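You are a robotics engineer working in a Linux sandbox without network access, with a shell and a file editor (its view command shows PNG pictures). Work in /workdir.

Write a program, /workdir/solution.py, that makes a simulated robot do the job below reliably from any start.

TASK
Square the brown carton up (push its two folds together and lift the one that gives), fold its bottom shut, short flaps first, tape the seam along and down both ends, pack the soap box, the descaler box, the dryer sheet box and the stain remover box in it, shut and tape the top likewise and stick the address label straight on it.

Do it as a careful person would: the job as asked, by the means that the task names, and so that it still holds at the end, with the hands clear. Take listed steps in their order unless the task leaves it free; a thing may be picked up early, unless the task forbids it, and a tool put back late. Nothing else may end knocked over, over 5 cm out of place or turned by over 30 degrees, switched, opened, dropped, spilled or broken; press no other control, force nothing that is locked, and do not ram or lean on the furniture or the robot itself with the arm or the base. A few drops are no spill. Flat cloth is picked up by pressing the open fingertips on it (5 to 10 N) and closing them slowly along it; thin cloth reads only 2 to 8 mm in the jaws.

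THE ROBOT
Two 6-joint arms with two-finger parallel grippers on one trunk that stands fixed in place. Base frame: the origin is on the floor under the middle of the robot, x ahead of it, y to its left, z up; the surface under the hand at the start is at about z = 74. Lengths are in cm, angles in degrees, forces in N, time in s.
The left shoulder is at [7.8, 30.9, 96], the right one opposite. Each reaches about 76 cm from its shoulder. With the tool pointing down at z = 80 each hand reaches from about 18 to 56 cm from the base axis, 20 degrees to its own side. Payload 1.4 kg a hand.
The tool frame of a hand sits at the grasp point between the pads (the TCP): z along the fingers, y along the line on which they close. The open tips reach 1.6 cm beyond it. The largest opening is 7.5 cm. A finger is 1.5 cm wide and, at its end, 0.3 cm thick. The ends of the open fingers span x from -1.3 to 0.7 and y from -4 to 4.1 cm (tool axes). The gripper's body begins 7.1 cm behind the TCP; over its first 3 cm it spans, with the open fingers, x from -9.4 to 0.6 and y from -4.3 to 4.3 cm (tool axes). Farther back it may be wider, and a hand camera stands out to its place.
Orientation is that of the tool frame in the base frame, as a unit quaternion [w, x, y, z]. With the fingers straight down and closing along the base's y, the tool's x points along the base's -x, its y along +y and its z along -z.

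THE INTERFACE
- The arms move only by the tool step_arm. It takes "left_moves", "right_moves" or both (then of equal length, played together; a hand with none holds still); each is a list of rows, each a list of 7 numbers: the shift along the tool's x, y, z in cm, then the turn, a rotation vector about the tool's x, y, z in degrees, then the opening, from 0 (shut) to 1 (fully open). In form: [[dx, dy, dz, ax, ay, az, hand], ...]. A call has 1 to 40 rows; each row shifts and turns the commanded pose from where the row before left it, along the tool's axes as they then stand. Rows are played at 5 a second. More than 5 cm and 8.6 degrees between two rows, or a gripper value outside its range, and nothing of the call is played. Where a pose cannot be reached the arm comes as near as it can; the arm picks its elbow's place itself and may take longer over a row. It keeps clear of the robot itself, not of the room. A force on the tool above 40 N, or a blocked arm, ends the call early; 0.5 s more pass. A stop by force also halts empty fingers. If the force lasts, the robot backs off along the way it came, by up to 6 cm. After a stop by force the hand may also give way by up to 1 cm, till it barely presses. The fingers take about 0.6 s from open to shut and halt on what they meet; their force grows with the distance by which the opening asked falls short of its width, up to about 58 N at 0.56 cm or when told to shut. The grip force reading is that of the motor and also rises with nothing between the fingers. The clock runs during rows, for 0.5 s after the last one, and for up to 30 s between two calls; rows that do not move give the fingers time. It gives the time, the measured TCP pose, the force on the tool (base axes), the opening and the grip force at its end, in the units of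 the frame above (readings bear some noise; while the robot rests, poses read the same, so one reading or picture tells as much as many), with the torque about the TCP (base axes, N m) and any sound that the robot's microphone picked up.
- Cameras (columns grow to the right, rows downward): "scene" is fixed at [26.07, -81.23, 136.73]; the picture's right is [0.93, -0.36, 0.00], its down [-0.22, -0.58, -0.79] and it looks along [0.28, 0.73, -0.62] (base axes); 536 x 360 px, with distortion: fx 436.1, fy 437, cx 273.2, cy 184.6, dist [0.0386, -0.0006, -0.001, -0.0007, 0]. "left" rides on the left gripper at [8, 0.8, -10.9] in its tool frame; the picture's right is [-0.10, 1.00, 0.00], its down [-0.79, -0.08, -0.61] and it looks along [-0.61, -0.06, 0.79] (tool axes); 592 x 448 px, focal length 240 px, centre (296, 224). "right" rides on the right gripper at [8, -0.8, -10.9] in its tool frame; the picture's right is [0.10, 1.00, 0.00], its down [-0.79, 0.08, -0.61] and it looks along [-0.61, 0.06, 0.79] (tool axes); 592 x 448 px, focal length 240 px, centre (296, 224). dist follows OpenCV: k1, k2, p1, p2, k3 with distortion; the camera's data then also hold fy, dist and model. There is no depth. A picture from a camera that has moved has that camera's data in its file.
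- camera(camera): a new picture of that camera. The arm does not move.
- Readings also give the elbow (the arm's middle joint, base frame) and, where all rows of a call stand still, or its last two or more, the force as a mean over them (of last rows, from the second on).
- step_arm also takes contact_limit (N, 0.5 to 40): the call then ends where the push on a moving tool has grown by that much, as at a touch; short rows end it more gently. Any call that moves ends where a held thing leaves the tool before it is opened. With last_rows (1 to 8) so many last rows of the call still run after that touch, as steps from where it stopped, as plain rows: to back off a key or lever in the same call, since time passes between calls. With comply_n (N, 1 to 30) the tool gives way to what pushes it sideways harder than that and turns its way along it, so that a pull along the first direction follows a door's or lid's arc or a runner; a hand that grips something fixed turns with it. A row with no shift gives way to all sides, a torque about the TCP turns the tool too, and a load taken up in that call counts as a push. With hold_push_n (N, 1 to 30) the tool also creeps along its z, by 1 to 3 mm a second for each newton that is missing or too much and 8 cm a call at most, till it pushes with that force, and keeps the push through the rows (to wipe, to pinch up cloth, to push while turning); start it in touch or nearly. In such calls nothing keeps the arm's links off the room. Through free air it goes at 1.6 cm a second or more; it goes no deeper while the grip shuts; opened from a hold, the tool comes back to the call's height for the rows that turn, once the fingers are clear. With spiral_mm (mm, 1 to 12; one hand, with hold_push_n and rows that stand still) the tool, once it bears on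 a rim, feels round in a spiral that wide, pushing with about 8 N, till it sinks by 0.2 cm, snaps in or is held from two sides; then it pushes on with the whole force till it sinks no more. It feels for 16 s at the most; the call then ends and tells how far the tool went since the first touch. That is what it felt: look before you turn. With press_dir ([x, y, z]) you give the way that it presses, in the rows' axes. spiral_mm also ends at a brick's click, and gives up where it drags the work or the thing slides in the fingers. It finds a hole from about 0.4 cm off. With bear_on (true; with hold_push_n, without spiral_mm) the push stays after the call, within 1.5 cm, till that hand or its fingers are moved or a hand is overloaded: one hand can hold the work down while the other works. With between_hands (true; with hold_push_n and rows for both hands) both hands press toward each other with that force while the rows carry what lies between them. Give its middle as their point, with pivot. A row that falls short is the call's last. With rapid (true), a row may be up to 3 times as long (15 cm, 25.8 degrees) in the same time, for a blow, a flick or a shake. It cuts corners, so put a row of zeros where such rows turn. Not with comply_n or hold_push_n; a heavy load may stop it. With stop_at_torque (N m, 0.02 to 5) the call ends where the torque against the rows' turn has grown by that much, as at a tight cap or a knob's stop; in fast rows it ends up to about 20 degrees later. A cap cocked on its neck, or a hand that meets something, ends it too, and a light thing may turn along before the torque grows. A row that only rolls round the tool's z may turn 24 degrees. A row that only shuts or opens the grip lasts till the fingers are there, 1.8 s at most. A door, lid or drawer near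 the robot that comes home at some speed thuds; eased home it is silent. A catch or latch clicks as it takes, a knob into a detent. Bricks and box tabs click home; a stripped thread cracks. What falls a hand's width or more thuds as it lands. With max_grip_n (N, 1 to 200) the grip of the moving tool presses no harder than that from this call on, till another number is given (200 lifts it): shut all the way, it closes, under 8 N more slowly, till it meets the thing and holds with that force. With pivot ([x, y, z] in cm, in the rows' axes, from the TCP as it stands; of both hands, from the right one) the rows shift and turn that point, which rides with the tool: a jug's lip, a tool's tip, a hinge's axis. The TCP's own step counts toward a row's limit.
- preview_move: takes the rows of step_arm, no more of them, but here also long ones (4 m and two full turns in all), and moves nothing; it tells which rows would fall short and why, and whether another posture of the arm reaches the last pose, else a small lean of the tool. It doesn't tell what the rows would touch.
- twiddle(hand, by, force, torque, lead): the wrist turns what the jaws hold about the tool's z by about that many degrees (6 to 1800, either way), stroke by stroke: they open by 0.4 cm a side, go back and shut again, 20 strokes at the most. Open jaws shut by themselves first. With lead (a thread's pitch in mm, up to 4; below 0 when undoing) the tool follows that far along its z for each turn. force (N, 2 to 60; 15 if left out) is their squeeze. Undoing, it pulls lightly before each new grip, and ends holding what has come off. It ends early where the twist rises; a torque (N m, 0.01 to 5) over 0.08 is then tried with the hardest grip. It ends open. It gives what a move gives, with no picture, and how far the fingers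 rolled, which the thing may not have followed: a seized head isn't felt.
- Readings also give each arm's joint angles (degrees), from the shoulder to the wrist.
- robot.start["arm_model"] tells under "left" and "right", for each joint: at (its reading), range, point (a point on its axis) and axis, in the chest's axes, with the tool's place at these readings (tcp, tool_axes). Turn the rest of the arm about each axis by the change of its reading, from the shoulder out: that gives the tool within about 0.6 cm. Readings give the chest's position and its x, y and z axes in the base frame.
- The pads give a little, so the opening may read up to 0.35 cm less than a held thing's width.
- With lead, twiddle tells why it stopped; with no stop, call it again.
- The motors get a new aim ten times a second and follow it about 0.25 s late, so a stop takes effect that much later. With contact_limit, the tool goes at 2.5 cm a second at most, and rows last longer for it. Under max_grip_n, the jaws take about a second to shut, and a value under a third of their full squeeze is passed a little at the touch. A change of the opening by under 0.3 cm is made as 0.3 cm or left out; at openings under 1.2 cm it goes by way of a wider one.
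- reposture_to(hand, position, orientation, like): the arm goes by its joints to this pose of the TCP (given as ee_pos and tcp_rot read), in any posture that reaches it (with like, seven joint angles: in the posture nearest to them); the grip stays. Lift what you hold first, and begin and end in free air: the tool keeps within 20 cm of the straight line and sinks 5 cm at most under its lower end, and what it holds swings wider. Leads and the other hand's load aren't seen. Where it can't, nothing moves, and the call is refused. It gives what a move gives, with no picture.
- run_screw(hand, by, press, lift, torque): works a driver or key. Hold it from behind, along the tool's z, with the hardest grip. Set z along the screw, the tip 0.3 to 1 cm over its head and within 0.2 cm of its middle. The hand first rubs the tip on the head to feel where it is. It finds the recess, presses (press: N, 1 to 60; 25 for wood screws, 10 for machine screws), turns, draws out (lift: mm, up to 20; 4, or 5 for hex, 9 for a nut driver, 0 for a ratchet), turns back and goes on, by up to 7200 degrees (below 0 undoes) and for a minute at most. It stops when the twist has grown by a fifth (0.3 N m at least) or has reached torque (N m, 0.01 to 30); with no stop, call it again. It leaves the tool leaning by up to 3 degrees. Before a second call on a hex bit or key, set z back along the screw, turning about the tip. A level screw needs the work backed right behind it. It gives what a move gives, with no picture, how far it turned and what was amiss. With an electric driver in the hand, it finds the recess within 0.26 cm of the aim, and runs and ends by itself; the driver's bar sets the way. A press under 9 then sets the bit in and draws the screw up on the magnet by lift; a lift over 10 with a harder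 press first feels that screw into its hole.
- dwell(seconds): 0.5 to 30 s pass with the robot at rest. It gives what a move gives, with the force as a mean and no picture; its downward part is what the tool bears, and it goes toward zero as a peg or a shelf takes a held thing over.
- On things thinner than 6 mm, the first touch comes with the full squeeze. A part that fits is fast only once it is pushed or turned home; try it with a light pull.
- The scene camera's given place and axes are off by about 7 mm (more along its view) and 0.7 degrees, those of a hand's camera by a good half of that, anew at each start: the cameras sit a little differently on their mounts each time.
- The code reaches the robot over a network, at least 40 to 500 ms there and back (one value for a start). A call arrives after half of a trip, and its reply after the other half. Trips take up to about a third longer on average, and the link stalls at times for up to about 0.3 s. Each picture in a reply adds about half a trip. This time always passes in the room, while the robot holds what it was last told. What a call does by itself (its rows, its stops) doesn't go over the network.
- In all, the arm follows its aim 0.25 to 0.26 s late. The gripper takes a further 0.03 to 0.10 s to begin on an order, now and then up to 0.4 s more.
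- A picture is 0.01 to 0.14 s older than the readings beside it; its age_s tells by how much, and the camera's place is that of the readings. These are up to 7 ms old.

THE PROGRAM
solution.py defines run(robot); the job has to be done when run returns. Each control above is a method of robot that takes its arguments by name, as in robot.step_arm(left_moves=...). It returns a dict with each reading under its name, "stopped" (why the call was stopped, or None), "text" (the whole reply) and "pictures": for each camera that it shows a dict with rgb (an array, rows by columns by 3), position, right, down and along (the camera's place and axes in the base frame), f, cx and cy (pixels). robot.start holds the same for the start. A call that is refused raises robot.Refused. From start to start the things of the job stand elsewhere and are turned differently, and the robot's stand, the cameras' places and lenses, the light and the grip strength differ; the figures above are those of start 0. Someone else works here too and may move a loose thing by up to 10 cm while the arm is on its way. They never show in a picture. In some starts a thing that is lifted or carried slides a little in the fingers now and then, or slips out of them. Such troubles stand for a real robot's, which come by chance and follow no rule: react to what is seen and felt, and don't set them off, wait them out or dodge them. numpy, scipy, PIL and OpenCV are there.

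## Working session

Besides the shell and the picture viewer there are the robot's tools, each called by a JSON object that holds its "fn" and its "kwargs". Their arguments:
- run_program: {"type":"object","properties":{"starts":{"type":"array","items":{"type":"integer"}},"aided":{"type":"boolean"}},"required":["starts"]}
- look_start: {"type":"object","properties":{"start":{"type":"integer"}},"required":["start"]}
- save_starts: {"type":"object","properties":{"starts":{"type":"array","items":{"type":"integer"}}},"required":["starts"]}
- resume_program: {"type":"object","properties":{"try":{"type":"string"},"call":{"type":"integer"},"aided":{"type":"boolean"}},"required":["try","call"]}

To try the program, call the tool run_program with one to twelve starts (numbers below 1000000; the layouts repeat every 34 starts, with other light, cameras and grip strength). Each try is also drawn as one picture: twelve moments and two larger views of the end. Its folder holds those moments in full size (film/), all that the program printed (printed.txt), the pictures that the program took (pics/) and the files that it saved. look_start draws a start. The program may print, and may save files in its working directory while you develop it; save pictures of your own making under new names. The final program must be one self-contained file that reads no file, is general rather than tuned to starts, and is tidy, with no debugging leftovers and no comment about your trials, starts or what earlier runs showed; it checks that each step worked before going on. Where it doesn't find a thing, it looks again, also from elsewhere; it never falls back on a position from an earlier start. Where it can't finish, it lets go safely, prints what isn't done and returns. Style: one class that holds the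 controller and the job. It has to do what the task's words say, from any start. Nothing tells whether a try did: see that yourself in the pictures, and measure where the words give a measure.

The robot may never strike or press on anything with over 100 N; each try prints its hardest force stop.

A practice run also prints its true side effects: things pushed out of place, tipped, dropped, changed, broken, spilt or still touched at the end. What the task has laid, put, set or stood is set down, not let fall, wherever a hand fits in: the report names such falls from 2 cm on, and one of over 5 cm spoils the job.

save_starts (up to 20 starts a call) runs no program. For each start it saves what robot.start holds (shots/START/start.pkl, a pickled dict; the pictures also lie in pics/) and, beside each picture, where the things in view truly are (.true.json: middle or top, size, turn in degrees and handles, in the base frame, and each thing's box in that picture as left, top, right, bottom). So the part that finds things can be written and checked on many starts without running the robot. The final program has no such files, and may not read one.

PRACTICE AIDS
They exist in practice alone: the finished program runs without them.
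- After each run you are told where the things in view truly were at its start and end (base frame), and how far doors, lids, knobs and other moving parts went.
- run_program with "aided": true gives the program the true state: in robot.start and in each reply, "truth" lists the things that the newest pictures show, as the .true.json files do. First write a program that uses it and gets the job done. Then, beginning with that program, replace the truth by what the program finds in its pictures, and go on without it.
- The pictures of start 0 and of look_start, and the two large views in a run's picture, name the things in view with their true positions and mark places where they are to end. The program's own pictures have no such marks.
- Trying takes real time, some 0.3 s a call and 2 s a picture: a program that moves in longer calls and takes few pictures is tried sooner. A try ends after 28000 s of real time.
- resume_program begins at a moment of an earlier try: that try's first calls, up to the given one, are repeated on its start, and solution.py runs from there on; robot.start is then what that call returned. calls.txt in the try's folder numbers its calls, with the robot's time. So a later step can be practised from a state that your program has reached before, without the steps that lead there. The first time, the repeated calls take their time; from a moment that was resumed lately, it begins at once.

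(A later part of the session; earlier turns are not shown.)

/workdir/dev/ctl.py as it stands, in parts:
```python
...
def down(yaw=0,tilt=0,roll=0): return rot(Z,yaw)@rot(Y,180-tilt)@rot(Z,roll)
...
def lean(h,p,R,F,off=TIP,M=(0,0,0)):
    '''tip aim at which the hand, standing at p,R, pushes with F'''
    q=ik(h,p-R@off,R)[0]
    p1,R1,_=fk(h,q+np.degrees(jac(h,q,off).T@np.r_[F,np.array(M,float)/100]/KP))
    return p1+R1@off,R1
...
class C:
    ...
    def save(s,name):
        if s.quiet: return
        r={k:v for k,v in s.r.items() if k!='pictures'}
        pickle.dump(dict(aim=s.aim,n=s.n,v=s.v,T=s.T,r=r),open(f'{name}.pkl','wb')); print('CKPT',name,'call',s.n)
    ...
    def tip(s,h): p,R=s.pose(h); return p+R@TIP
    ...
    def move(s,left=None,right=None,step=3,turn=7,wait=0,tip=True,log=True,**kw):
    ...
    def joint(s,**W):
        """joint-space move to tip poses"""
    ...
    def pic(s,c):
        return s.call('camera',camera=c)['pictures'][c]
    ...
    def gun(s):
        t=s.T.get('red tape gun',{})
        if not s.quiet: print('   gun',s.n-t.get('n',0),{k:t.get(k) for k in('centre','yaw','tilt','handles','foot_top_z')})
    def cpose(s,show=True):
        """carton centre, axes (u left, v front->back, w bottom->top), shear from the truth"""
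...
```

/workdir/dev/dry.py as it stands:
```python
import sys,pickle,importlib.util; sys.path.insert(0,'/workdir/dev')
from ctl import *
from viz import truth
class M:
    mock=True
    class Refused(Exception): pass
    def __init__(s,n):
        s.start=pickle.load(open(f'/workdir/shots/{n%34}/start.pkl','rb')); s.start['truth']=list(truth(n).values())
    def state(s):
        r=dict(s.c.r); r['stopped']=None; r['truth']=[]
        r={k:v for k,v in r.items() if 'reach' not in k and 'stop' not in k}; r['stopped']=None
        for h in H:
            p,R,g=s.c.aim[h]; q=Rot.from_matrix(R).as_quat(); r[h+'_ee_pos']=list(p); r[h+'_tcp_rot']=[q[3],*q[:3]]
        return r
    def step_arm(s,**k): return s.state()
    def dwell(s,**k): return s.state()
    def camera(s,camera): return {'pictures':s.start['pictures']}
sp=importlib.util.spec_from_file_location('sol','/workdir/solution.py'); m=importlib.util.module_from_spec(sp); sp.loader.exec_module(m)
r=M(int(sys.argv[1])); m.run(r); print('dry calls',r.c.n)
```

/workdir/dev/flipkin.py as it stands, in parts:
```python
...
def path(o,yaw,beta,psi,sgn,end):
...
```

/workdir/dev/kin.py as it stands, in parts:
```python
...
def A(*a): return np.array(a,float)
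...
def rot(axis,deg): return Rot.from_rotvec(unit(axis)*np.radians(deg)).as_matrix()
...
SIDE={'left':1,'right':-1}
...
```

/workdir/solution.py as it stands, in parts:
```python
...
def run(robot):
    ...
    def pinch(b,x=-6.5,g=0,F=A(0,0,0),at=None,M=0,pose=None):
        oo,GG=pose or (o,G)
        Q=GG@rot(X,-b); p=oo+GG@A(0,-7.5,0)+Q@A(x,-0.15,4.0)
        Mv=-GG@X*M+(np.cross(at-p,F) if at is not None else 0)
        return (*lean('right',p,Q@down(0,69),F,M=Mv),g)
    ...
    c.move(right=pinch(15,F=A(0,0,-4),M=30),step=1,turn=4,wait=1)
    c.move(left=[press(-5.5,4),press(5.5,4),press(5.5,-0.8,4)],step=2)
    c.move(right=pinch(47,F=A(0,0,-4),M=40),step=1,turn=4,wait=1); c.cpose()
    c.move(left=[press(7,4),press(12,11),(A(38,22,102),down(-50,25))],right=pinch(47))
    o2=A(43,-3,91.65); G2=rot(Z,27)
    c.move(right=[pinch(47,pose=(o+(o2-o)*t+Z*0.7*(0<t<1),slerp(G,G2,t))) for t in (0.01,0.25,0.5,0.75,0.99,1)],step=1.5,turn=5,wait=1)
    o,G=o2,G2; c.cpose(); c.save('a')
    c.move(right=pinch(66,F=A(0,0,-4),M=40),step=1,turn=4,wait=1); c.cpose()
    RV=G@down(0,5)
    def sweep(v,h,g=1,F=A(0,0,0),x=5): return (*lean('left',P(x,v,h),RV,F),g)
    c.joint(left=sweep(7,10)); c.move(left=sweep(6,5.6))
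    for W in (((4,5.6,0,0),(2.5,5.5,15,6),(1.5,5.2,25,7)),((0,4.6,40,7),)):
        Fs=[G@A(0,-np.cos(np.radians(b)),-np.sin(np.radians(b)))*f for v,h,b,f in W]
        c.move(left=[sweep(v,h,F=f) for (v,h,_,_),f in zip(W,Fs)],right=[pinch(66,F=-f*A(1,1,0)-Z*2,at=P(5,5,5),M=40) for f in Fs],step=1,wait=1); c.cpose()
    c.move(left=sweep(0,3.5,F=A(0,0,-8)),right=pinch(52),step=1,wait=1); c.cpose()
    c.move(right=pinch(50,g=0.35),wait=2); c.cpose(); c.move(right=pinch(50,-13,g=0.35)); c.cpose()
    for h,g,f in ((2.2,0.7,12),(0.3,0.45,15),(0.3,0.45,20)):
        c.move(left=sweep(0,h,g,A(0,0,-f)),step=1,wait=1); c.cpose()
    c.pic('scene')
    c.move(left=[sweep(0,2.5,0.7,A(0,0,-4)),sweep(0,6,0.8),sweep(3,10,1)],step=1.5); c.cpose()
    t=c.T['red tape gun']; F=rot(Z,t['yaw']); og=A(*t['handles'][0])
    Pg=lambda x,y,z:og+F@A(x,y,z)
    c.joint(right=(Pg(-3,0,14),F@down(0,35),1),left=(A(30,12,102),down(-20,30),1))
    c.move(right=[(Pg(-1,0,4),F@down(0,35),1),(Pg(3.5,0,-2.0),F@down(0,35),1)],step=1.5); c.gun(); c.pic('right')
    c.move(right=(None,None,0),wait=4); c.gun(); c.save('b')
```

```bash
cd /workdir; python3 - <<'E'
s=open('solution.py').read()
a=s.index("    RV=G@down(0,5)"); b=s.index("    t=c.T['red tape gun']")
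s=s[:a]+'''    RR={'left':G@rot(X,-35)@down(0,10),'right':G@rot(X,35)@down(0,28)}
    def fold(h,a,M,x,r=5.8,off=0.7):
        a=np.radians(a); s=SIDE[h]
        p=P(x,s*(7.5-r*np.sin(a)+off*np.cos(a)),r*np.cos(a)+off*np.sin(a)); n=G@A(0,-s*np.cos(a),-np.sin(a))*M/r
        return (*lean(h,p,RR[h],n),0),n,p
    c.joint(left=(P(4,12,10),RR['left'],0))
    for ss in (((-10,66),(0,66),(10,66),(20,66)),((30,66),(45,66)),((50,55),(55,45)),((70,42),(90,42))):
        W=[fold('left',a,42*np.clip(a/20,0,1),4) for a,b in ss]
        c.move(left=[w[0] for w in W],right=[pinch(s[1],F=-w[1]*A(1,1,0),at=w[2],M=40*(s[1]-35)/31) for w,s in zip(W,ss)],step=1.5,wait=1); c.cpose()
    c.move(left=[fold('left',a,M,4)[0] for a,M in((70,20),(45,0),(30,0))],right=pinch(34)); c.cpose()
    c.move(right=(None,None,0.4),wait=2); c.move(right=[pinch(34,-13,g=0.4),(P(-13,-12,7),RR['right'],0)]); c.cpose()
    for ss in (((15,0),(30,0),(40,10),(50,25)),((60,35),(75,40)),((90,42),),((90,55),)):
        c.move(**{h:[fold(h,a,M,2*s)[0] for a,M in ss] for h,s in SIDE.items()},step=1.5,wait=1); c.cpose()
    c.pic('scene')
    c.move(**{h:[fold(h,a,M,2*s)[0] for a,M in((85,35),(60,8),(30,0))]+[(P(2*s,s*11,9),RR[h],0)] for h,s in SIDE.items()}); c.cpose()
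'''+s[b:]
open('solution.py','w').write(s)
E
python3 dev/dry.py 3
```

```text
dry calls 110
```

{"fn": "resume_program", "kwargs": {"try": "026_start3", "call": 83, "aided": true}}

```text
start 3: the program ran to its end; ended at 227 s after 27 calls; force stops 0; side effects: parcel gun is still touched; picture: runs/032_start3/film.png
truly, at the start (base frame, cm): brown carton middle [42.4, -1.5, 74.2], turned -90.0 degrees; soap box middle [29.6, 16.2, 75.6], turned 169.0 degrees; brown carton inside top [37.9, -1.5, 81.8], turned -90.0 degrees; descaler box middle [44.7, 35.2, 76.1], turned 68.0 degrees; dryer sheet box middle [46.5, 22.9, 75.8], turned 116.0 degrees; stain remover box middle [57.9, 13.4, 75.8], turned -13.0 degrees; address label middle [56.9, 25.5, 81.5], turned -90.0 degrees; brown carton back bottom flap middle [33.5, -16.5, 75.1], turned to 0.0 degrees (shut 90.0, open 0.0); brown carton front bottom flap middle [33.5, -1.5, 74.2], turned to 0.0 degrees (shut 90.0, open 0.0); brown carton left bottom flap middle [33.9, 1.5, 74.8], turned to 0.0 degrees (shut 90.0, open 0.0); brown carton right bottom flap middle [33.9, -19.5, 74.4], turned to -0.0 degrees (shut 90.0, open 0.0); brown carton back wall middle [42.4, -16.5, 75.1], turned to 178.0 degrees (shut 90.0, open 0.0); brown carton left wall middle [42.4, 1.5, 74.8], turned to 2.0 degrees (shut 90.0, open 0.0); brown carton right wall middle [42.4, -19.5, 74.4], turned to 2.0 degrees (shut 90.0, open 0.0); brown carton back top flap middle [51.3, -16.5, 75.1], turned to 0.0 degrees (shut 90.0, open 0.0); brown carton front top flap middle [51.3, -1.5, 74.2], turned to 0.0 degrees (shut 90.0, open 0.0)
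truly, at the end (base frame, cm): brown carton middle [41.9, 1.5, 86.6], turned -165.0 degrees; brown carton inside top [43.9, -5.9, 91.1], turned -165.0 degrees; red tape gun middle [47.3, -41.0, 76.9], turned 9.0 degrees; brown carton front bottom flap middle [42.0, 1.2, 95.5], turned to 5.3 degrees (shut 90.0, open 0.0); brown carton right bottom flap middle [37.2, -7.8, 91.5], turned to 87.8 degrees (shut 90.0, open 0.0); brown carton right wall middle [33.5, -8.7, 86.6], turned to 88.8 degrees (shut 90.0, open 0.0); brown carton left bottom flap middle [50.4, -4.1, 91.6], turned to 85.8 degrees (shut 90.0, open 0.0); brown carton back bottom flap middle [44.9, -10.6, 94.2], turned to 48.7 degrees (shut 90.0, open 0.0); brown carton front top flap middle [41.9, 1.6, 77.8], turned to -0.9 degrees (shut 90.0, open 0.0); brown carton back top flap middle [45.6, -13.3, 77.8], turned to 0.9 degrees (shut 90.0, open 0.0); brown carton back wall middle [45.6, -13.4, 86.6], turned to 91.2 degrees (shut 90.0, open 0.0); brown carton right top flap middle [33.4, -8.7, 78.2], turned to -0.0 degrees (shut 90.0, open 0.0); brown carton left wall middle [54.1, -3.2, 86.6], turned to 88.8 degrees (shut 90.0, open 0.0); brown carton left top flap middle [54.0, -3.2, 78.2], turned to 1.3 degrees (shut 90.0, open 0.0)
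truly, parts that move: brown carton back bottom flap turns from 90 (shut) to 0 (open) degrees: 0 at the start, -1.1 to 90.3 on the way, 48.7 at the end; brown carton front bottom flap turns from 90 (shut) to 0 (open) degrees: 0 at the start, 0 to 15.7 on the way, 5.3 at the end; brown carton left bottom flap turns from 90 (shut) to 0 (open) degrees: 0 at the start, 0 to 115.2 on the way, 85.8 at the end; brown carton right bottom flap turns from 90 (shut) to 0 (open) degrees: -0 at the start, -0 to 111.4 on the way, 87.8 at the end; brown carton back wall turns from 90 (shut) to 0 (open) degrees: 178 at the start, 91.2 to 178 on the way, 91.2 at the end; brown carton left wall turns from 90 (shut) to 0 (open) degrees: 2 at the start, 2 to 88.8 on the way, 88.8 at the end; brown carton right wall turns from 90 (shut) to 0 (open) degrees: 2 at the start, 2 to 88.8 on the way, 88.8 at the end; brown carton back top flap turns from 90 (shut) to 0 (open) degrees: 0 at the start, 0 to 4.8 on the way, 0.9 at the end
r -2 n11 bB:47 bt:2 fB:8 ft:-3 lB:85 rB:88 rt:-0
#97 L tip[44.5  3.  92. ] e[1.1 0.5 4. ] 5d F[-3.  6. 14.] g0.00 R tip[ 39.5 -12.3  94.6] e[ 0.  -1.7 -0.1] 4d F[-0. -5. -0.] g0.27
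   carton c[43.9 -5.6 86.6] yaw -69 u_z -0 w_el -90 shear -2 n11 bB:44 fB:5 ft:-12 lB:85 lt:1 rB:88 rt:-0
#98 L tip[44.1  4.1 96.3] e[-0.1  0.6 -0.7] 2d F[-2.  1. -0.] g0.00 R tip[ 39.8 -11.7  94.9] e[ 0.1 -0.9 -0.1] 3d F[ 0. -0.  1.] g0.27
   carton c[43.6 -4.3 86.8] yaw -67 u_z -0 w_el -91 shear -1 n11 bB:36 bt:0 fB:5 ft:-1 lB:84 rB:87 rt:-0
#99 R tip[ 39.6 -11.1  94.9] e[-0.  -0.4 -0.2] 1d F[-0. -1. -0.] g2.97
#100 R tip[ 36.8 -19.5  98.5] e[-0.   0.1 -0.2] 0d F[-1.  1. -2.] g0.00
   carton c[43.7 -4.5 86.6] yaw -67 u_z 0 w_el -90 shear -1 n11 bB:36 fB:5 ft:-1 lB:84 lt:1 rB:87 rt:-0
#101 L tip[43.   2.2 95.2] e[0.1 1.3 0.3] 2d F[-1.  3.  2.] g0.00 R tip[42.7 -7.5 95.1] e[ 1.2 -0.8  0.3] 3d F[ 1. -3.  1.] g0.00
   carton c[43.7 -5.4 86.6] yaw -74 u_z -0 w_el -90 shear -1 n11 bB:65 bt:1 fB:8 ft:0 lB:87 rB:89 rt:-0
#102 L tip[43.1  2.  92.3] e[0.9 0.9 1.9] 2d F[-2.  4.  6.] g0.00 R tip[42.2 -6.7 92.6] e[ 1.7 -0.2  1.6] 5d F[ 2. -2.  5.] g0.00
   carton c[43.8 -6.  86.6] yaw -75 u_z -0 w_el -90 shear -2 n11 bB:88 bt:4 fB:5 ft:-3 lB:90 rB:90 rt:-0
#103 L tip[43.2  1.9 92.1] e[1.5 0.2 4. ] 5d F[-2.  6. 14.] g0.00 R tip[42.3 -6.8 92.2] e[1.6 0.3 3.1] 5d F[ 1. -4. 11.] g0.00
   carton c[43.9 -6.1 86.6] yaw -75 u_z -0 w_el -90 shear -2 n11 bB:90 bt:5 fB:5 ft:-4 lB:90 rB:90 rt:-0
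#104 L tip[43.2  1.9 92. ] e[ 2.3 -0.5  5.1] 8d F[-2.  6. 14.] g0.00 R tip[42.3 -6.9 92.1] e[2.1 0.7 3.9] 8d F[-1. -4. 12.] g0.00
   carton c[43.9 -6.1 86.6] yaw -74 u_z -0 w_el -90 shear -1 n11 bB:90 bt:5 fB:5 ft:-4 lB:90 rB:90 rt:-0
#106 L tip[ 39.9   7.8 100.5] e[ 0.2  0.1 -0.1] 0d F[ 1. -1.  2.] g0.00 R tip[ 46.  -13.7 100.8] e[-0.2  0.   0.2] 0d F[-3.  1. -1.] g0.00
   carton c[43.7 -6.  86.6] yaw -75 u_z -0 w_el -90 shear -1 n11 bB:49 bt:1 fB:5 ft:-1 lB:86 rB:88 rt:-0
#107 R tip[ 35.6 -44.9  91. ] e[0.1 0.1 0.1] 1d F[ 2. -2.  1.] g7.50 L tip[ 30.3  12.2 102. ] e[0.3 0.2 0. ] 1d F[ 2. -2.  2.] g7.48
#108 R tip[ 41.6 -43.6  75. ] e[-0.2  0.2  0.1] 0d F[-0. -0.  1.] g7.50
   gun 0 {'centre': [47.3, -41.1, 76.9], 'yaw': 10.0, 'tilt': 0, 'handles': [[38.4, -44.4, 76.9]], 'foot_top_z': [74.0, 79.8]}
#110 R tip[ 41.8 -43.8  75. ] e[-0.1  0.   0.1] 0d F[-2.  0.  2.] g2.18
   gun 0 {'centre': [47.3, -41.0, 76.9], 'yaw': 9.0, 'tilt': 0, 'handles': [[38.3, -44.1, 76.9]], 'foot_top_z': [74.0, 79.8]}
CKPT b call 110
```

```bash
cd /workdir; cat runs/032_start3/printed.txt | head -26
```

```text
   carton c[38.3  0.7 86.6] yaw -1 u_z 0 w_el -90 shear -2 n10 bB:1 fB:0 lB:70 lt:1 rB:68 rt:-0
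#84 L tip[35.9 -4.4 96.7] e[0.2 0.3 0. ] 0d F[-1.  1. -1.] g0.00 R tip[ 45.6 -17.3 100.7] e[-0.1  0.1  0. ] 1d F[ 0. -0. -0.] g4.49
#85 L tip[35.9 -4.2 90.2] e[ 0.9 -0.7  1.3] 3d F[ 0. -1.  3.] g0.00 R tip[45.9 -5.9 95.6] e[ 0.1 -0.  -0.1] 0d F[2. 0. 0.] g4.49
#86 R tip[45.9 -5.9 95.6] e[ 0.  -0.1 -0.1] 0d F[ 0. -0.  0.] g0.27
#87 R tip[45.1 -6.  95.4] e[0.2 0.5 1.6] 3d F[2. 0. 5.] g0.27
#88 L tip[35.8  6.6 90.7] e[ 0.7 -0.6  1.3] 3d F[ 2. -0.  3.] g0.00
#89 R tip[43.2 -5.9 94.5] e[0.6 0.5 1.8] 3d F[1. 1. 2.] g0.27
   carton c[38.2  0.8 86.6] yaw -1 u_z -0 w_el -90 shear -2 n12 bB:46 bt:1 fB:0 ft:1 lB:115 lt:1 rB:88 rt:-0
#90 L tip[ 38.1  22.2 102. ] e[0.1 0.2 0. ] 0d F[-2.  1. -1.] g0.00 R tip[43.1 -5.7 94.6] e[0.2 0.1 0.1] 0d F[-1. -1.  1.] g0.27
#91 R tip[ 39.5 -10.2  95. ] e[ 0.2 -0.1  0.5] 1d F[-1. -2.  3.] g0.27
   carton c[43.4 -3.2 87. ] yaw -63 u_z 1 w_el -88 shear -1 n11 bB:44 bt:1 fB:0 ft:2 lB:85 rB:88 rt:-0
CKPT a call 91
#92 R tip[ 38.9 -10.   93.2] e[0.5 0.3 2. ] 7d F[ 1. -0.  4.] g0.27
   carton c[43.4 -3.7 86.6] yaw -65 u_z -0 w_el -90 shear -2 n11 bB:67 bt:1 fB:0 ft:2 lB:87 rB:89 rt:-0
#93 L tip[ 41.3   9.8 101.9] e[0.2 0.3 0.3] 0d F[-0. -0.  0.] g0.00
#94 L tip[43.9  4.3 97.6] e[-0.6  2.  -0.6] 4d F[-3.  7.  3.] g0.00 R tip[38.9 -9.3 93.3] e[ 0.8 -4.   0.3] 11d F[ 1. -6. -0.] g0.28
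   carton c[43.2 -3.1 86.7] yaw -64 u_z -0 w_el -90 shear -2 n11 bB:68 bt:1 fB:16 ft:2 lB:87 rB:89 rt:-0
#95 L tip[44.   4.2 94.6] e[-0.6  2.5 -0.2] 5d F[-4.  6.  4.] g0.00 R tip[ 38.9 -10.   93.2] e[ 0.5 -3.6  0.2] 10d F[ 1. -5.  0.] g0.28
   carton c[43.4 -4.  86.7] yaw -66 u_z -0 w_el -90 shear -2 n11 bB:68 bt:1 fB:13 ft:-3 lB:87 rB:89 rt:-0
#96 L tip[44.   4.  93.4] e[-0.4  2.4  0.1] 4d F[-1.  7.  5.] g0.00 R tip[ 39.2 -11.   94.4] e[ 0.5 -3.4 -0.2] 10d F[ 2. -5.  1.] g0.28
   carton c[43.5 -4.4 86.6] yaw -67 u_z -0 w_el -90 shear -2 n11 bB:47 bt:2 fB:8 ft:-3 lB:85 rB:88 rt:-0
#97 L tip[44.5  3.  92. ] e[1.1 0.5 4. ] 5d F[-3.  6. 14.] g0.00 R tip[ 39.5 -12.3  94.6] e[ 0.  -1.7 -0.1] 4d F[-0. -5. -0.] g0.27
   carton c[43.9 -5.6 86.6] yaw -69 u_z -0 w_el -90 shear -2 n11 bB:44 fB:5 ft:-12 lB:85 lt:1 rB:88 rt:-0
#98 L tip[44.1  4.1 96.3] e[-0.1  0.6 -0.7] 2d F[-2.  1. -0.] g0.00 R tip[ 39.8 -11.7  94.9] e[ 0.1 -0.9 -0.1] 3d F[ 0. -0.  1.] g0.27
   carton c[43.6 -4.3 86.8] yaw -67 u_z -0 w_el -91 shear -1 n11 bB:36 bt:0 fB:5 ft:-1 lB:84 rB:87 rt:-0
#99 R tip[ 39.6 -11.1  94.9] e[-0.  -0.4 -0.2] 1d F[-0. -1. -0.] g2.97
```

```bash
cd /workdir
cat > solution.py <<'E'
import sys; sys.path.insert(0,'/workdir/dev')
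from ctl import *
def run(robot):
    c=C(robot,'/workdir/runs/032_start3/a.pkl')
    o=A(43,-3,91.65); G=rot(Z,27)
    P=lambda x,y,z:o+G@A(x,y,z)
    def pinch(b,x=-6.5,g=0,F=A(0,0,0),at=None,M=0,pose=None):
        oo,GG=pose or (o,G)
        Q=GG@rot(X,-b); p=oo+GG@A(0,-7.5,0)+Q@A(x,-0.15,4.0)
        Mv=-GG@X*M+(np.cross(at-p,F) if at is not None else 0)
        return (*lean('right',p,Q@down(0,69),F,M=Mv),g)
    RR={'left':G@down(-80,33),'right':G@down(50,40)}
    def fold(h,a,M,x,r=6.0,off=0.5):
        a=np.radians(a); s=SIDE[h]
        p=P(x,s*(7.5-r*np.sin(a)+off*np.cos(a)),r*np.cos(a)+off*np.sin(a)); n=G@A(0,-s*np.cos(a),-np.sin(a))
        return (*lean(h,p,RR[h],n*M/r),0),n*M/r,p,n
    c.move(right=pinch(66,F=A(0,0,-4),M=40),step=1,turn=4,wait=1); c.cpose()
    c.joint(left=(P(1,12,9),RR['left'],0)); c.move(left=fold('left',-10,0,1)[0])
    M=48; a=0
    for i in range(12):
        ss=(0,8,15) if i==0 else (a-7,a)
        b=66 if a<50 else 42
        W=[fold('left',s,M*np.clip(s/15,0,1),1) for s in ss]
        c.move(left=[w[0] for w in W],right=[pinch(b,F=-w[1]*A(1,1,0)-Z*3,at=w[2],M=30*(b-35)/31) for w in W],step=1.5,wait=1); c.cpose()
        lag=(W[-1][2]-c.tip('left'))@W[-1][3]*(not c.quiet); a=ss[-1]
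        if a==90 and lag<0.6: break
        M=np.clip(M+lag*14,25,80); a=min(90,a+(16 if lag<0.7 else 3))
        if not c.quiet: print('   lag %.1f M %.0f'%(lag,M))
    c.move(left=[fold('left',a,M,1)[0] for a,M in((70,15),(45,0),(30,0))],right=pinch(36)); c.cpose()
    c.move(right=(None,None,0.4),wait=2); c.move(right=[pinch(36,-13,g=0.4),(P(-13,-12,7),RR['right'],0)]); c.cpose()
    for ss in (((15,0),(30,0),(40,3),(50,10)),((60,18),(75,27)),((90,38),),((90,50),)):
        c.move(**{h:[fold(h,a,M,2*s)[0] for a,M in ss] for h,s in SIDE.items()},step=1.5,wait=1); c.cpose()
    c.pic('scene')
    c.move(**{h:[fold(h,a,M,2*s)[0] for a,M in((85,30),(60,6),(30,0))]+[(P(2*s,s*11,9),RR[h],0)] for h,s in SIDE.items()}); c.cpose()
    t=c.T['red tape gun']; F=rot(Z,t['yaw']); og=A(*t['handles'][0])
    Pg=lambda x,y,z:og+F@A(x,y,z)
    c.joint(right=(Pg(-3,0,14),F@down(0,35),1),left=(A(30,12,102),down(-20,30),1))
    c.move(right=[(Pg(-1,0,4),F@down(0,35),1),(Pg(3.5,0,-2.0),F@down(0,35),1)],step=1.5); c.gun(); c.pic('right')
    c.move(right=(None,None,0),wait=4); c.gun(); c.save('b')
E
python3 dev/dry.py 3
```

```text
  !! 105 arms 0.7
  !! 106 arms 0.8
  !! 109 arms 0.7
dry calls 113
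```

{"fn": "resume_program", "kwargs": {"try": "032_start3", "call": 91, "aided": true}}

```text
start 3: the program ran to its end; ended at 228 s after 22 calls; force stops 0; side effects: parcel gun is still touched; picture: runs/033_start3/film.png
truly, at the start (base frame, cm): brown carton middle [42.4, -1.5, 74.2], turned -90.0 degrees; soap box middle [29.6, 16.2, 75.6], turned 169.0 degrees; brown carton inside top [37.9, -1.5, 81.8], turned -90.0 degrees; descaler box middle [44.7, 35.2, 76.1], turned 68.0 degrees; dryer sheet box middle [46.5, 22.9, 75.8], turned 116.0 degrees; stain remover box middle [57.9, 13.4, 75.8], turned -13.0 degrees; address label middle [56.9, 25.5, 81.5], turned -90.0 degrees; brown carton back bottom flap middle [33.5, -16.5, 75.1], turned to 0.0 degrees (shut 90.0, open 0.0); brown carton front bottom flap middle [33.5, -1.5, 74.2], turned to 0.0 degrees (shut 90.0, open 0.0); brown carton left bottom flap middle [33.9, 1.5, 74.8], turned to 0.0 degrees (shut 90.0, open 0.0); brown carton right bottom flap middle [33.9, -19.5, 74.4], turned to -0.0 degrees (shut 90.0, open 0.0); brown carton back wall middle [42.4, -16.5, 75.1], turned to 178.0 degrees (shut 90.0, open 0.0); brown carton left wall middle [42.4, 1.5, 74.8], turned to 2.0 degrees (shut 90.0, open 0.0); brown carton right wall middle [42.4, -19.5, 74.4], turned to 2.0 degrees (shut 90.0, open 0.0); brown carton back top flap middle [51.3, -16.5, 75.1], turned to 0.0 degrees (shut 90.0, open 0.0); brown carton front top flap middle [51.3, -1.5, 74.2], turned to 0.0 degrees (shut 90.0, open 0.0)
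truly, at the end (base frame, cm): brown carton middle [42.3, 1.9, 86.6], turned -163.0 degrees; brown carton inside top [44.6, -5.5, 91.1], turned -163.0 degrees; red tape gun middle [47.3, -40.9, 76.9], turned 8.0 degrees; brown carton front bottom flap middle [42.5, 1.2, 95.5], turned to 9.7 degrees (shut 90.0, open 0.0); brown carton right bottom flap middle [38.0, -7.6, 91.5], turned to 87.6 degrees (shut 90.0, open 0.0); brown carton right wall middle [34.3, -8.7, 86.6], turned to 88.9 degrees (shut 90.0, open 0.0); brown carton left bottom flap middle [51.0, -3.4, 91.6], turned to 85.9 degrees (shut 90.0, open 0.0); brown carton back bottom flap middle [45.8, -10.2, 94.3], turned to 47.7 degrees (shut 90.0, open 0.0); brown carton front top flap middle [42.3, 1.9, 77.8], turned to -0.9 degrees (shut 90.0, open 0.0); brown carton back top flap middle [46.7, -12.7, 77.8], turned to 2.1 degrees (shut 90.0, open 0.0); brown carton back wall middle [46.7, -12.9, 86.6], turned to 91.1 degrees (shut 90.0, open 0.0); brown carton right top flap middle [34.3, -8.7, 78.2], turned to -0.0 degrees (shut 90.0, open 0.0); brown carton left wall middle [54.7, -2.3, 86.6], turned to 88.9 degrees (shut 90.0, open 0.0); brown carton left top flap middle [54.6, -2.3, 78.2], turned to 1.3 degrees (shut 90.0, open 0.0)
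truly, parts that move: brown carton back bottom flap turns from 90 (shut) to 0 (open) degrees: 0 at the start, -1.1 to 90.3 on the way, 47.7 at the end; brown carton front bottom flap turns from 90 (shut) to 0 (open) degrees: 0 at the start, 0 to 24.3 on the way, 9.7 at the end; brown carton left bottom flap turns from 90 (shut) to 0 (open) degrees: 0 at the start, 0 to 115.2 on the way, 85.9 at the end; brown carton right bottom flap turns from 90 (shut) to 0 (open) degrees: -0 at the start, -0 to 111.4 on the way, 87.6 at the end; brown carton back wall turns from 90 (shut) to 0 (open) degrees: 178 at the start, 91.1 to 178 on the way, 91.1 at the end; brown carton left wall turns from 90 (shut) to 0 (open) degrees: 2 at the start, 2 to 88.9 on the way, 88.9 at the end; brown carton right wall turns from 90 (shut) to 0 (open) degrees: 2 at the start, 2 to 88.9 on the way, 88.9 at the end; brown carton back top flap turns from 90 (shut) to 0 (open) degrees: 0 at the start, 0 to 9.4 on the way, 2.1 at the end
.4  2.3 91.6] e[0.3 1.5 3. ] 2d F[-5.  8. 10.] g0.00 R tip[ 39.5 -11.9  94.3] e[ 1.  -0.4  2.2] 6d F[ 2. -3.  1.] g0.28
   carton c[43.9 -5.1 86.6] yaw -68 u_z -0 w_el -90 shear -2 n11 bB:45 bt:9 fB:23 ft:-4 lB:87 rB:88 rt:-0
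#101 L tip[41.7  2.2 96.8] e[ 0.   0.3 -0.2] 1d F[1. 0. 1.] g0.00 R tip[ 39.9 -11.8  94.8] e[ 0.3 -1.1 -0.2] 3d F[-0. -2.  1.] g0.27
   carton c[43.9 -4.6 86.6] yaw -67 u_z -0 w_el -90 shear -1 n11 bB:38 bt:0 fB:11 ft:-1 lB:84 rB:87 rt:-0
#102 R tip[ 39.8 -11.   94.9] e[ 0.2 -0.3 -0.1] 1d F[-1. -1.  0.] g2.95
#103 R tip[ 36.8 -19.7  98.6] e[-0.1 -0.1 -0.1] 0d F[-2.  1. -0.] g0.00
   carton c[43.9 -4.6 86.6] yaw -67 u_z -0 w_el -90 shear -1 n11 bB:38 fB:10 ft:-1 lB:84 lt:1 rB:87 rt:-0
#104 L tip[43.1  2.2 95.5] e[-0.2  1.6 -0.1] 2d F[-1.  3.  1.] g0.00 R tip[43.2 -7.5 95.9] e[ 1.1 -0.8  0.5] 3d F[ 2. -2.  2.] g0.00
   carton c[44.2 -4.9 86.6] yaw -71 u_z -0 w_el -90 shear -1 n11 bB:55 bt:0 fB:14 ft:-0 lB:87 rB:88 rt:-0
  !! 105 arms 0.7
#105 L tip[43.2  2.1 92.8] e[0.1 2.1 1. ] 3d F[-1.  5.  5.] g0.00 R tip[42.9 -6.8 93.6] e[ 2.2 -0.7  1.7] 6d F[ 3. -3.  4.] g0.00
   carton c[44.4 -5.3 86.6] yaw -72 u_z -0 w_el -90 shear -1 n11 bB:80 bt:2 fB:20 ft:-1 lB:89 rB:89 rt:-0
  !! 106 arms 0.8
#106 L tip[43.1  2.2 91.7] e[0.8 1.2 2.7] 3d F[-5.  7.  8.] g0.00 R tip[43.  -6.8 92.4] e[ 2.6 -0.1  3. ] 7d F[ 1. -4. 11.] g0.00
   carton c[44.5 -5.5 86.6] yaw -72 u_z -0 w_el -90 shear -1 n11 bB:90 bt:4 fB:23 ft:-3 lB:90 rB:90 rt:-0
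#107 L tip[43.1  2.2 91.6] e[1.4 0.7 3.5] 5d F[-2.  6. 11.] g0.00 R tip[43.  -6.9 92.4] e[3.2 0.3 3.7] 9d F[ 1. -4. 11.] g0.00
   carton c[44.5 -5.5 86.6] yaw -72 u_z -0 w_el -90 shear -1 n11 bB:90 bt:4 fB:23 ft:-3 lB:90 rB:90 rt:-0
  !! 109 arms 0.7
#109 L tip[ 40.    8.  100.5] e[ 0.2  0.3 -0.2] 0d F[ 2. -1. -1.] g0.00 R tip[ 46.3 -13.8 100.6] e[ 0.1 -0.1 -0.1] 0d F[-3.  0. -2.] g0.00
   carton c[44.5 -5.5 86.6] yaw -73 u_z 0 w_el -90 shear -1 n10 bB:48 bt:2 fB:10 ft:-1 lB:86 rB:88
#110 R tip[ 35.2 -44.7  91.1] e[-0.2  0.2  0.2] 0d F[ 2. -1.  0.] g7.50 L tip[ 30.4  12.1 102.1] e[0.4 0.1 0.1] 0d F[ 2. -3.  2.] g7.50
#111 R tip[ 41.6 -43.6  75. ] e[-0.2  0.2  0.1] 0d F[-0. -1.  1.] g7.50
   gun 0 {'centre': [47.3, -41.1, 76.9], 'yaw': 10.0, 'tilt': 0, 'handles': [[38.4, -44.4, 76.9]], 'foot_top_z': [74.0, 79.8]}
#113 R tip[ 41.7 -43.7  75. ] e[-0.1  0.1  0.1] 0d F[-2.  0. -1.] g2.18
   gun 0 {'centre': [47.3, -40.9, 76.9], 'yaw': 8.0, 'tilt': 0, 'handles': [[38.3, -44.0, 76.9]], 'foot_top_z': [74.0, 79.8]}
CKPT b call 113
```

```bash
cd /workdir; cat runs/033_start3/printed.txt | head -24
```

```text
#92 R tip[ 38.9 -10.   93.2] e[0.5 0.3 2. ] 7d F[1. 0. 4.] g0.27
   carton c[43.4 -3.7 86.6] yaw -65 u_z -0 w_el -90 shear -2 n11 bB:67 bt:1 fB:0 ft:2 lB:87 rB:89 rt:-0
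#93 L tip[ 38.6   8.6 100.8] e[0.2 0.4 0.1] 0d F[1. 0. 2.] g0.00
#94 L tip[39.9  5.8 97.8] e[0.1 0.3 0.3] 0d F[0. 1. 1.] g0.00
#95 L tip[41.7  2.6 98.1] e[-0.9  2.8 -1. ] 6d F[-2.  6.  1.] g0.00 R tip[38.8 -9.4 93. ] e[ 1.3 -3.5  2.2] 13d F[ 2. -6.  4.] g0.29
   carton c[43.2 -3.4 86.7] yaw -64 u_z -0 w_el -90 shear -2 n11 bB:70 bt:0 fB:16 ft:2 lB:88 rB:89 rt:-0
   lag -0.7 M 39
#96 L tip[41.4  2.9 96.2] e[-1.   3.1 -0.8] 7d F[-3.  6.  2.] g0.00 R tip[38.8 -9.6 93. ] e[ 1.  -2.4  2.1] 10d F[ 3. -5.  2.] g0.29
   carton c[43.2 -3.5 86.6] yaw -64 u_z -0 w_el -90 shear -2 n11 bB:70 bt:1 fB:16 ft:1 lB:88 rB:89 rt:-0
   lag 0.5 M 46
#97 L tip[41.3  2.8 94.7] e[-1.1  3.6 -0.1] 7d F[-4.  6.  4.] g0.00 R tip[38.8 -9.9 93. ] e[ 0.9 -2.6  2. ] 11d F[ 3. -5.  2.] g0.29
   carton c[43.3 -3.8 86.6] yaw -65 u_z -0 w_el -90 shear -2 n11 bB:70 bt:3 fB:18 ft:0 lB:88 rB:89 rt:-0
   lag 0.6 M 55
#98 L tip[41.2  2.5 93. ] e[-0.6  3.   1.1] 5d F[-1.  6.  8.] g0.00 R tip[ 39.3 -11.2  94.3] e[ 1.4 -2.3  2.3] 10d F[ 2. -3.  2.] g0.29
   carton c[43.6 -4.5 86.6] yaw -67 u_z -0 w_el -90 shear -2 n11 bB:46 bt:6 fB:21 ft:-0 lB:88 rB:88 rt:-0
   lag -0.1 M 53
#99 L tip[41.2  2.5 91.7] e[0.1 2.1 2.2] 2d F[-4.  6.  8.] g0.00 R tip[ 39.4 -11.6  94.3] e[ 1.1 -1.2  2.2] 7d F[ 2. -2.  0.] g0.29
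   carton c[43.7 -4.8 86.6] yaw -67 u_z -0 w_el -90 shear -2 n11 bB:46 bt:8 fB:24 ft:-2 lB:87 rB:88 rt:-0
   lag -0.8 M 42
#100 L tip[41.4  2.3 91.6] e[0.3 1.5 3. ] 2d F[-5.  8. 10.] g0.00 R tip[ 39.5 -11.9  94.3] e[ 1.  -0.4  2.2] 6d F[ 2. -3.  1.] g0.28
   carton c[43.9 -5.1 86.6] yaw -68 u_z -0 w_el -90 shear -2 n11 bB:45 bt:9 fB:23 ft:-4 lB:87 rB:88 rt:-0
#101 L tip[41.7  2.2 96.8] e[ 0.   0.3 -0.2] 1d F[1. 0. 1.] g0.00 R tip[ 39.9 -11.8  94.8] e[ 0.3 -1.1 -0.2] 3d F[-0. -2.  1.] g0.27
   carton c[43.9 -4.6 86.6] yaw -67 u_z -0 w_el -90 shear -1 n11 bB:38 bt:0 fB:11 ft:-1 lB:84 rB:87 rt:-0
#102 R tip[ 39.8 -11.   94.9] e[ 0.2 -0.3 -0.1] 1d F[-1. -1.  0.] g2.95
```

```bash
cd /workdir; python3 - <<'E'
s=open('solution.py').read()
a=s.index("    c.joint(left=(P(1,12,9)"); b=s.index("    c.move(right=(None,None,0.4)")
s=s[:a]+'''    RV=G@rot(X,-12)@down(0,20)
    c.joint(left=(P(3,12,9),RV,0)); c.move(left=(P(3,8.8,6),RV,0))
    bias={h:np.zeros(3) for h in H}
    for v,hh,a,b in ((7,6,10,66),(5.5,5.9,22,66),(4.2,5.6,33,66),(3,4.8,45,66),(2.2,3.4,60,45),(1.7,1.8,75,42),(1.6,0.4,90,42)):
        n=G@A(0,-np.cos(np.radians(a)),-np.sin(np.radians(a)))*8*min(1,a/15); p=P(3,v,hh)
        l=lean('left',p,RV,n); r=pinch(b,F=-n*A(1,1,0)-Z*3,at=p,M=30*(b-35)/31)
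        c.move(left=(l[0]+bias['left'],l[1]),right=(r[0]+bias['right'],r[1]),step=1,wait=1); c.cpose()
        if not c.quiet:
            bias['left']+=0.8*(p-c.tip('left')); bias['right']+=0.6*(pinch(b)[0]-c.tip('right'))*A(1,1,0)
            print('   ',G.T@(c.tip('left')-o),'bias',G.T@bias['left'],G.T@bias['right'])
    c.move(left=[(P(3,2,2),RV),(P(3,5,6),RV),(P(2,7,7),RR['left'])],right=pinch(36)); c.cpose()
'''+s[b:]
open('solution.py','w').write(s)
E
python3 dev/dry.py 3
```

```text
  !! 99 arms -0.4
  !! 100 arms -0.4
  !! 101 arms -0.1
  !! 102 arms -0.3
  !! 106 arms 0.7
  !! 107 arms 0.8
  !! 110 arms 0.7
dry calls 114
```

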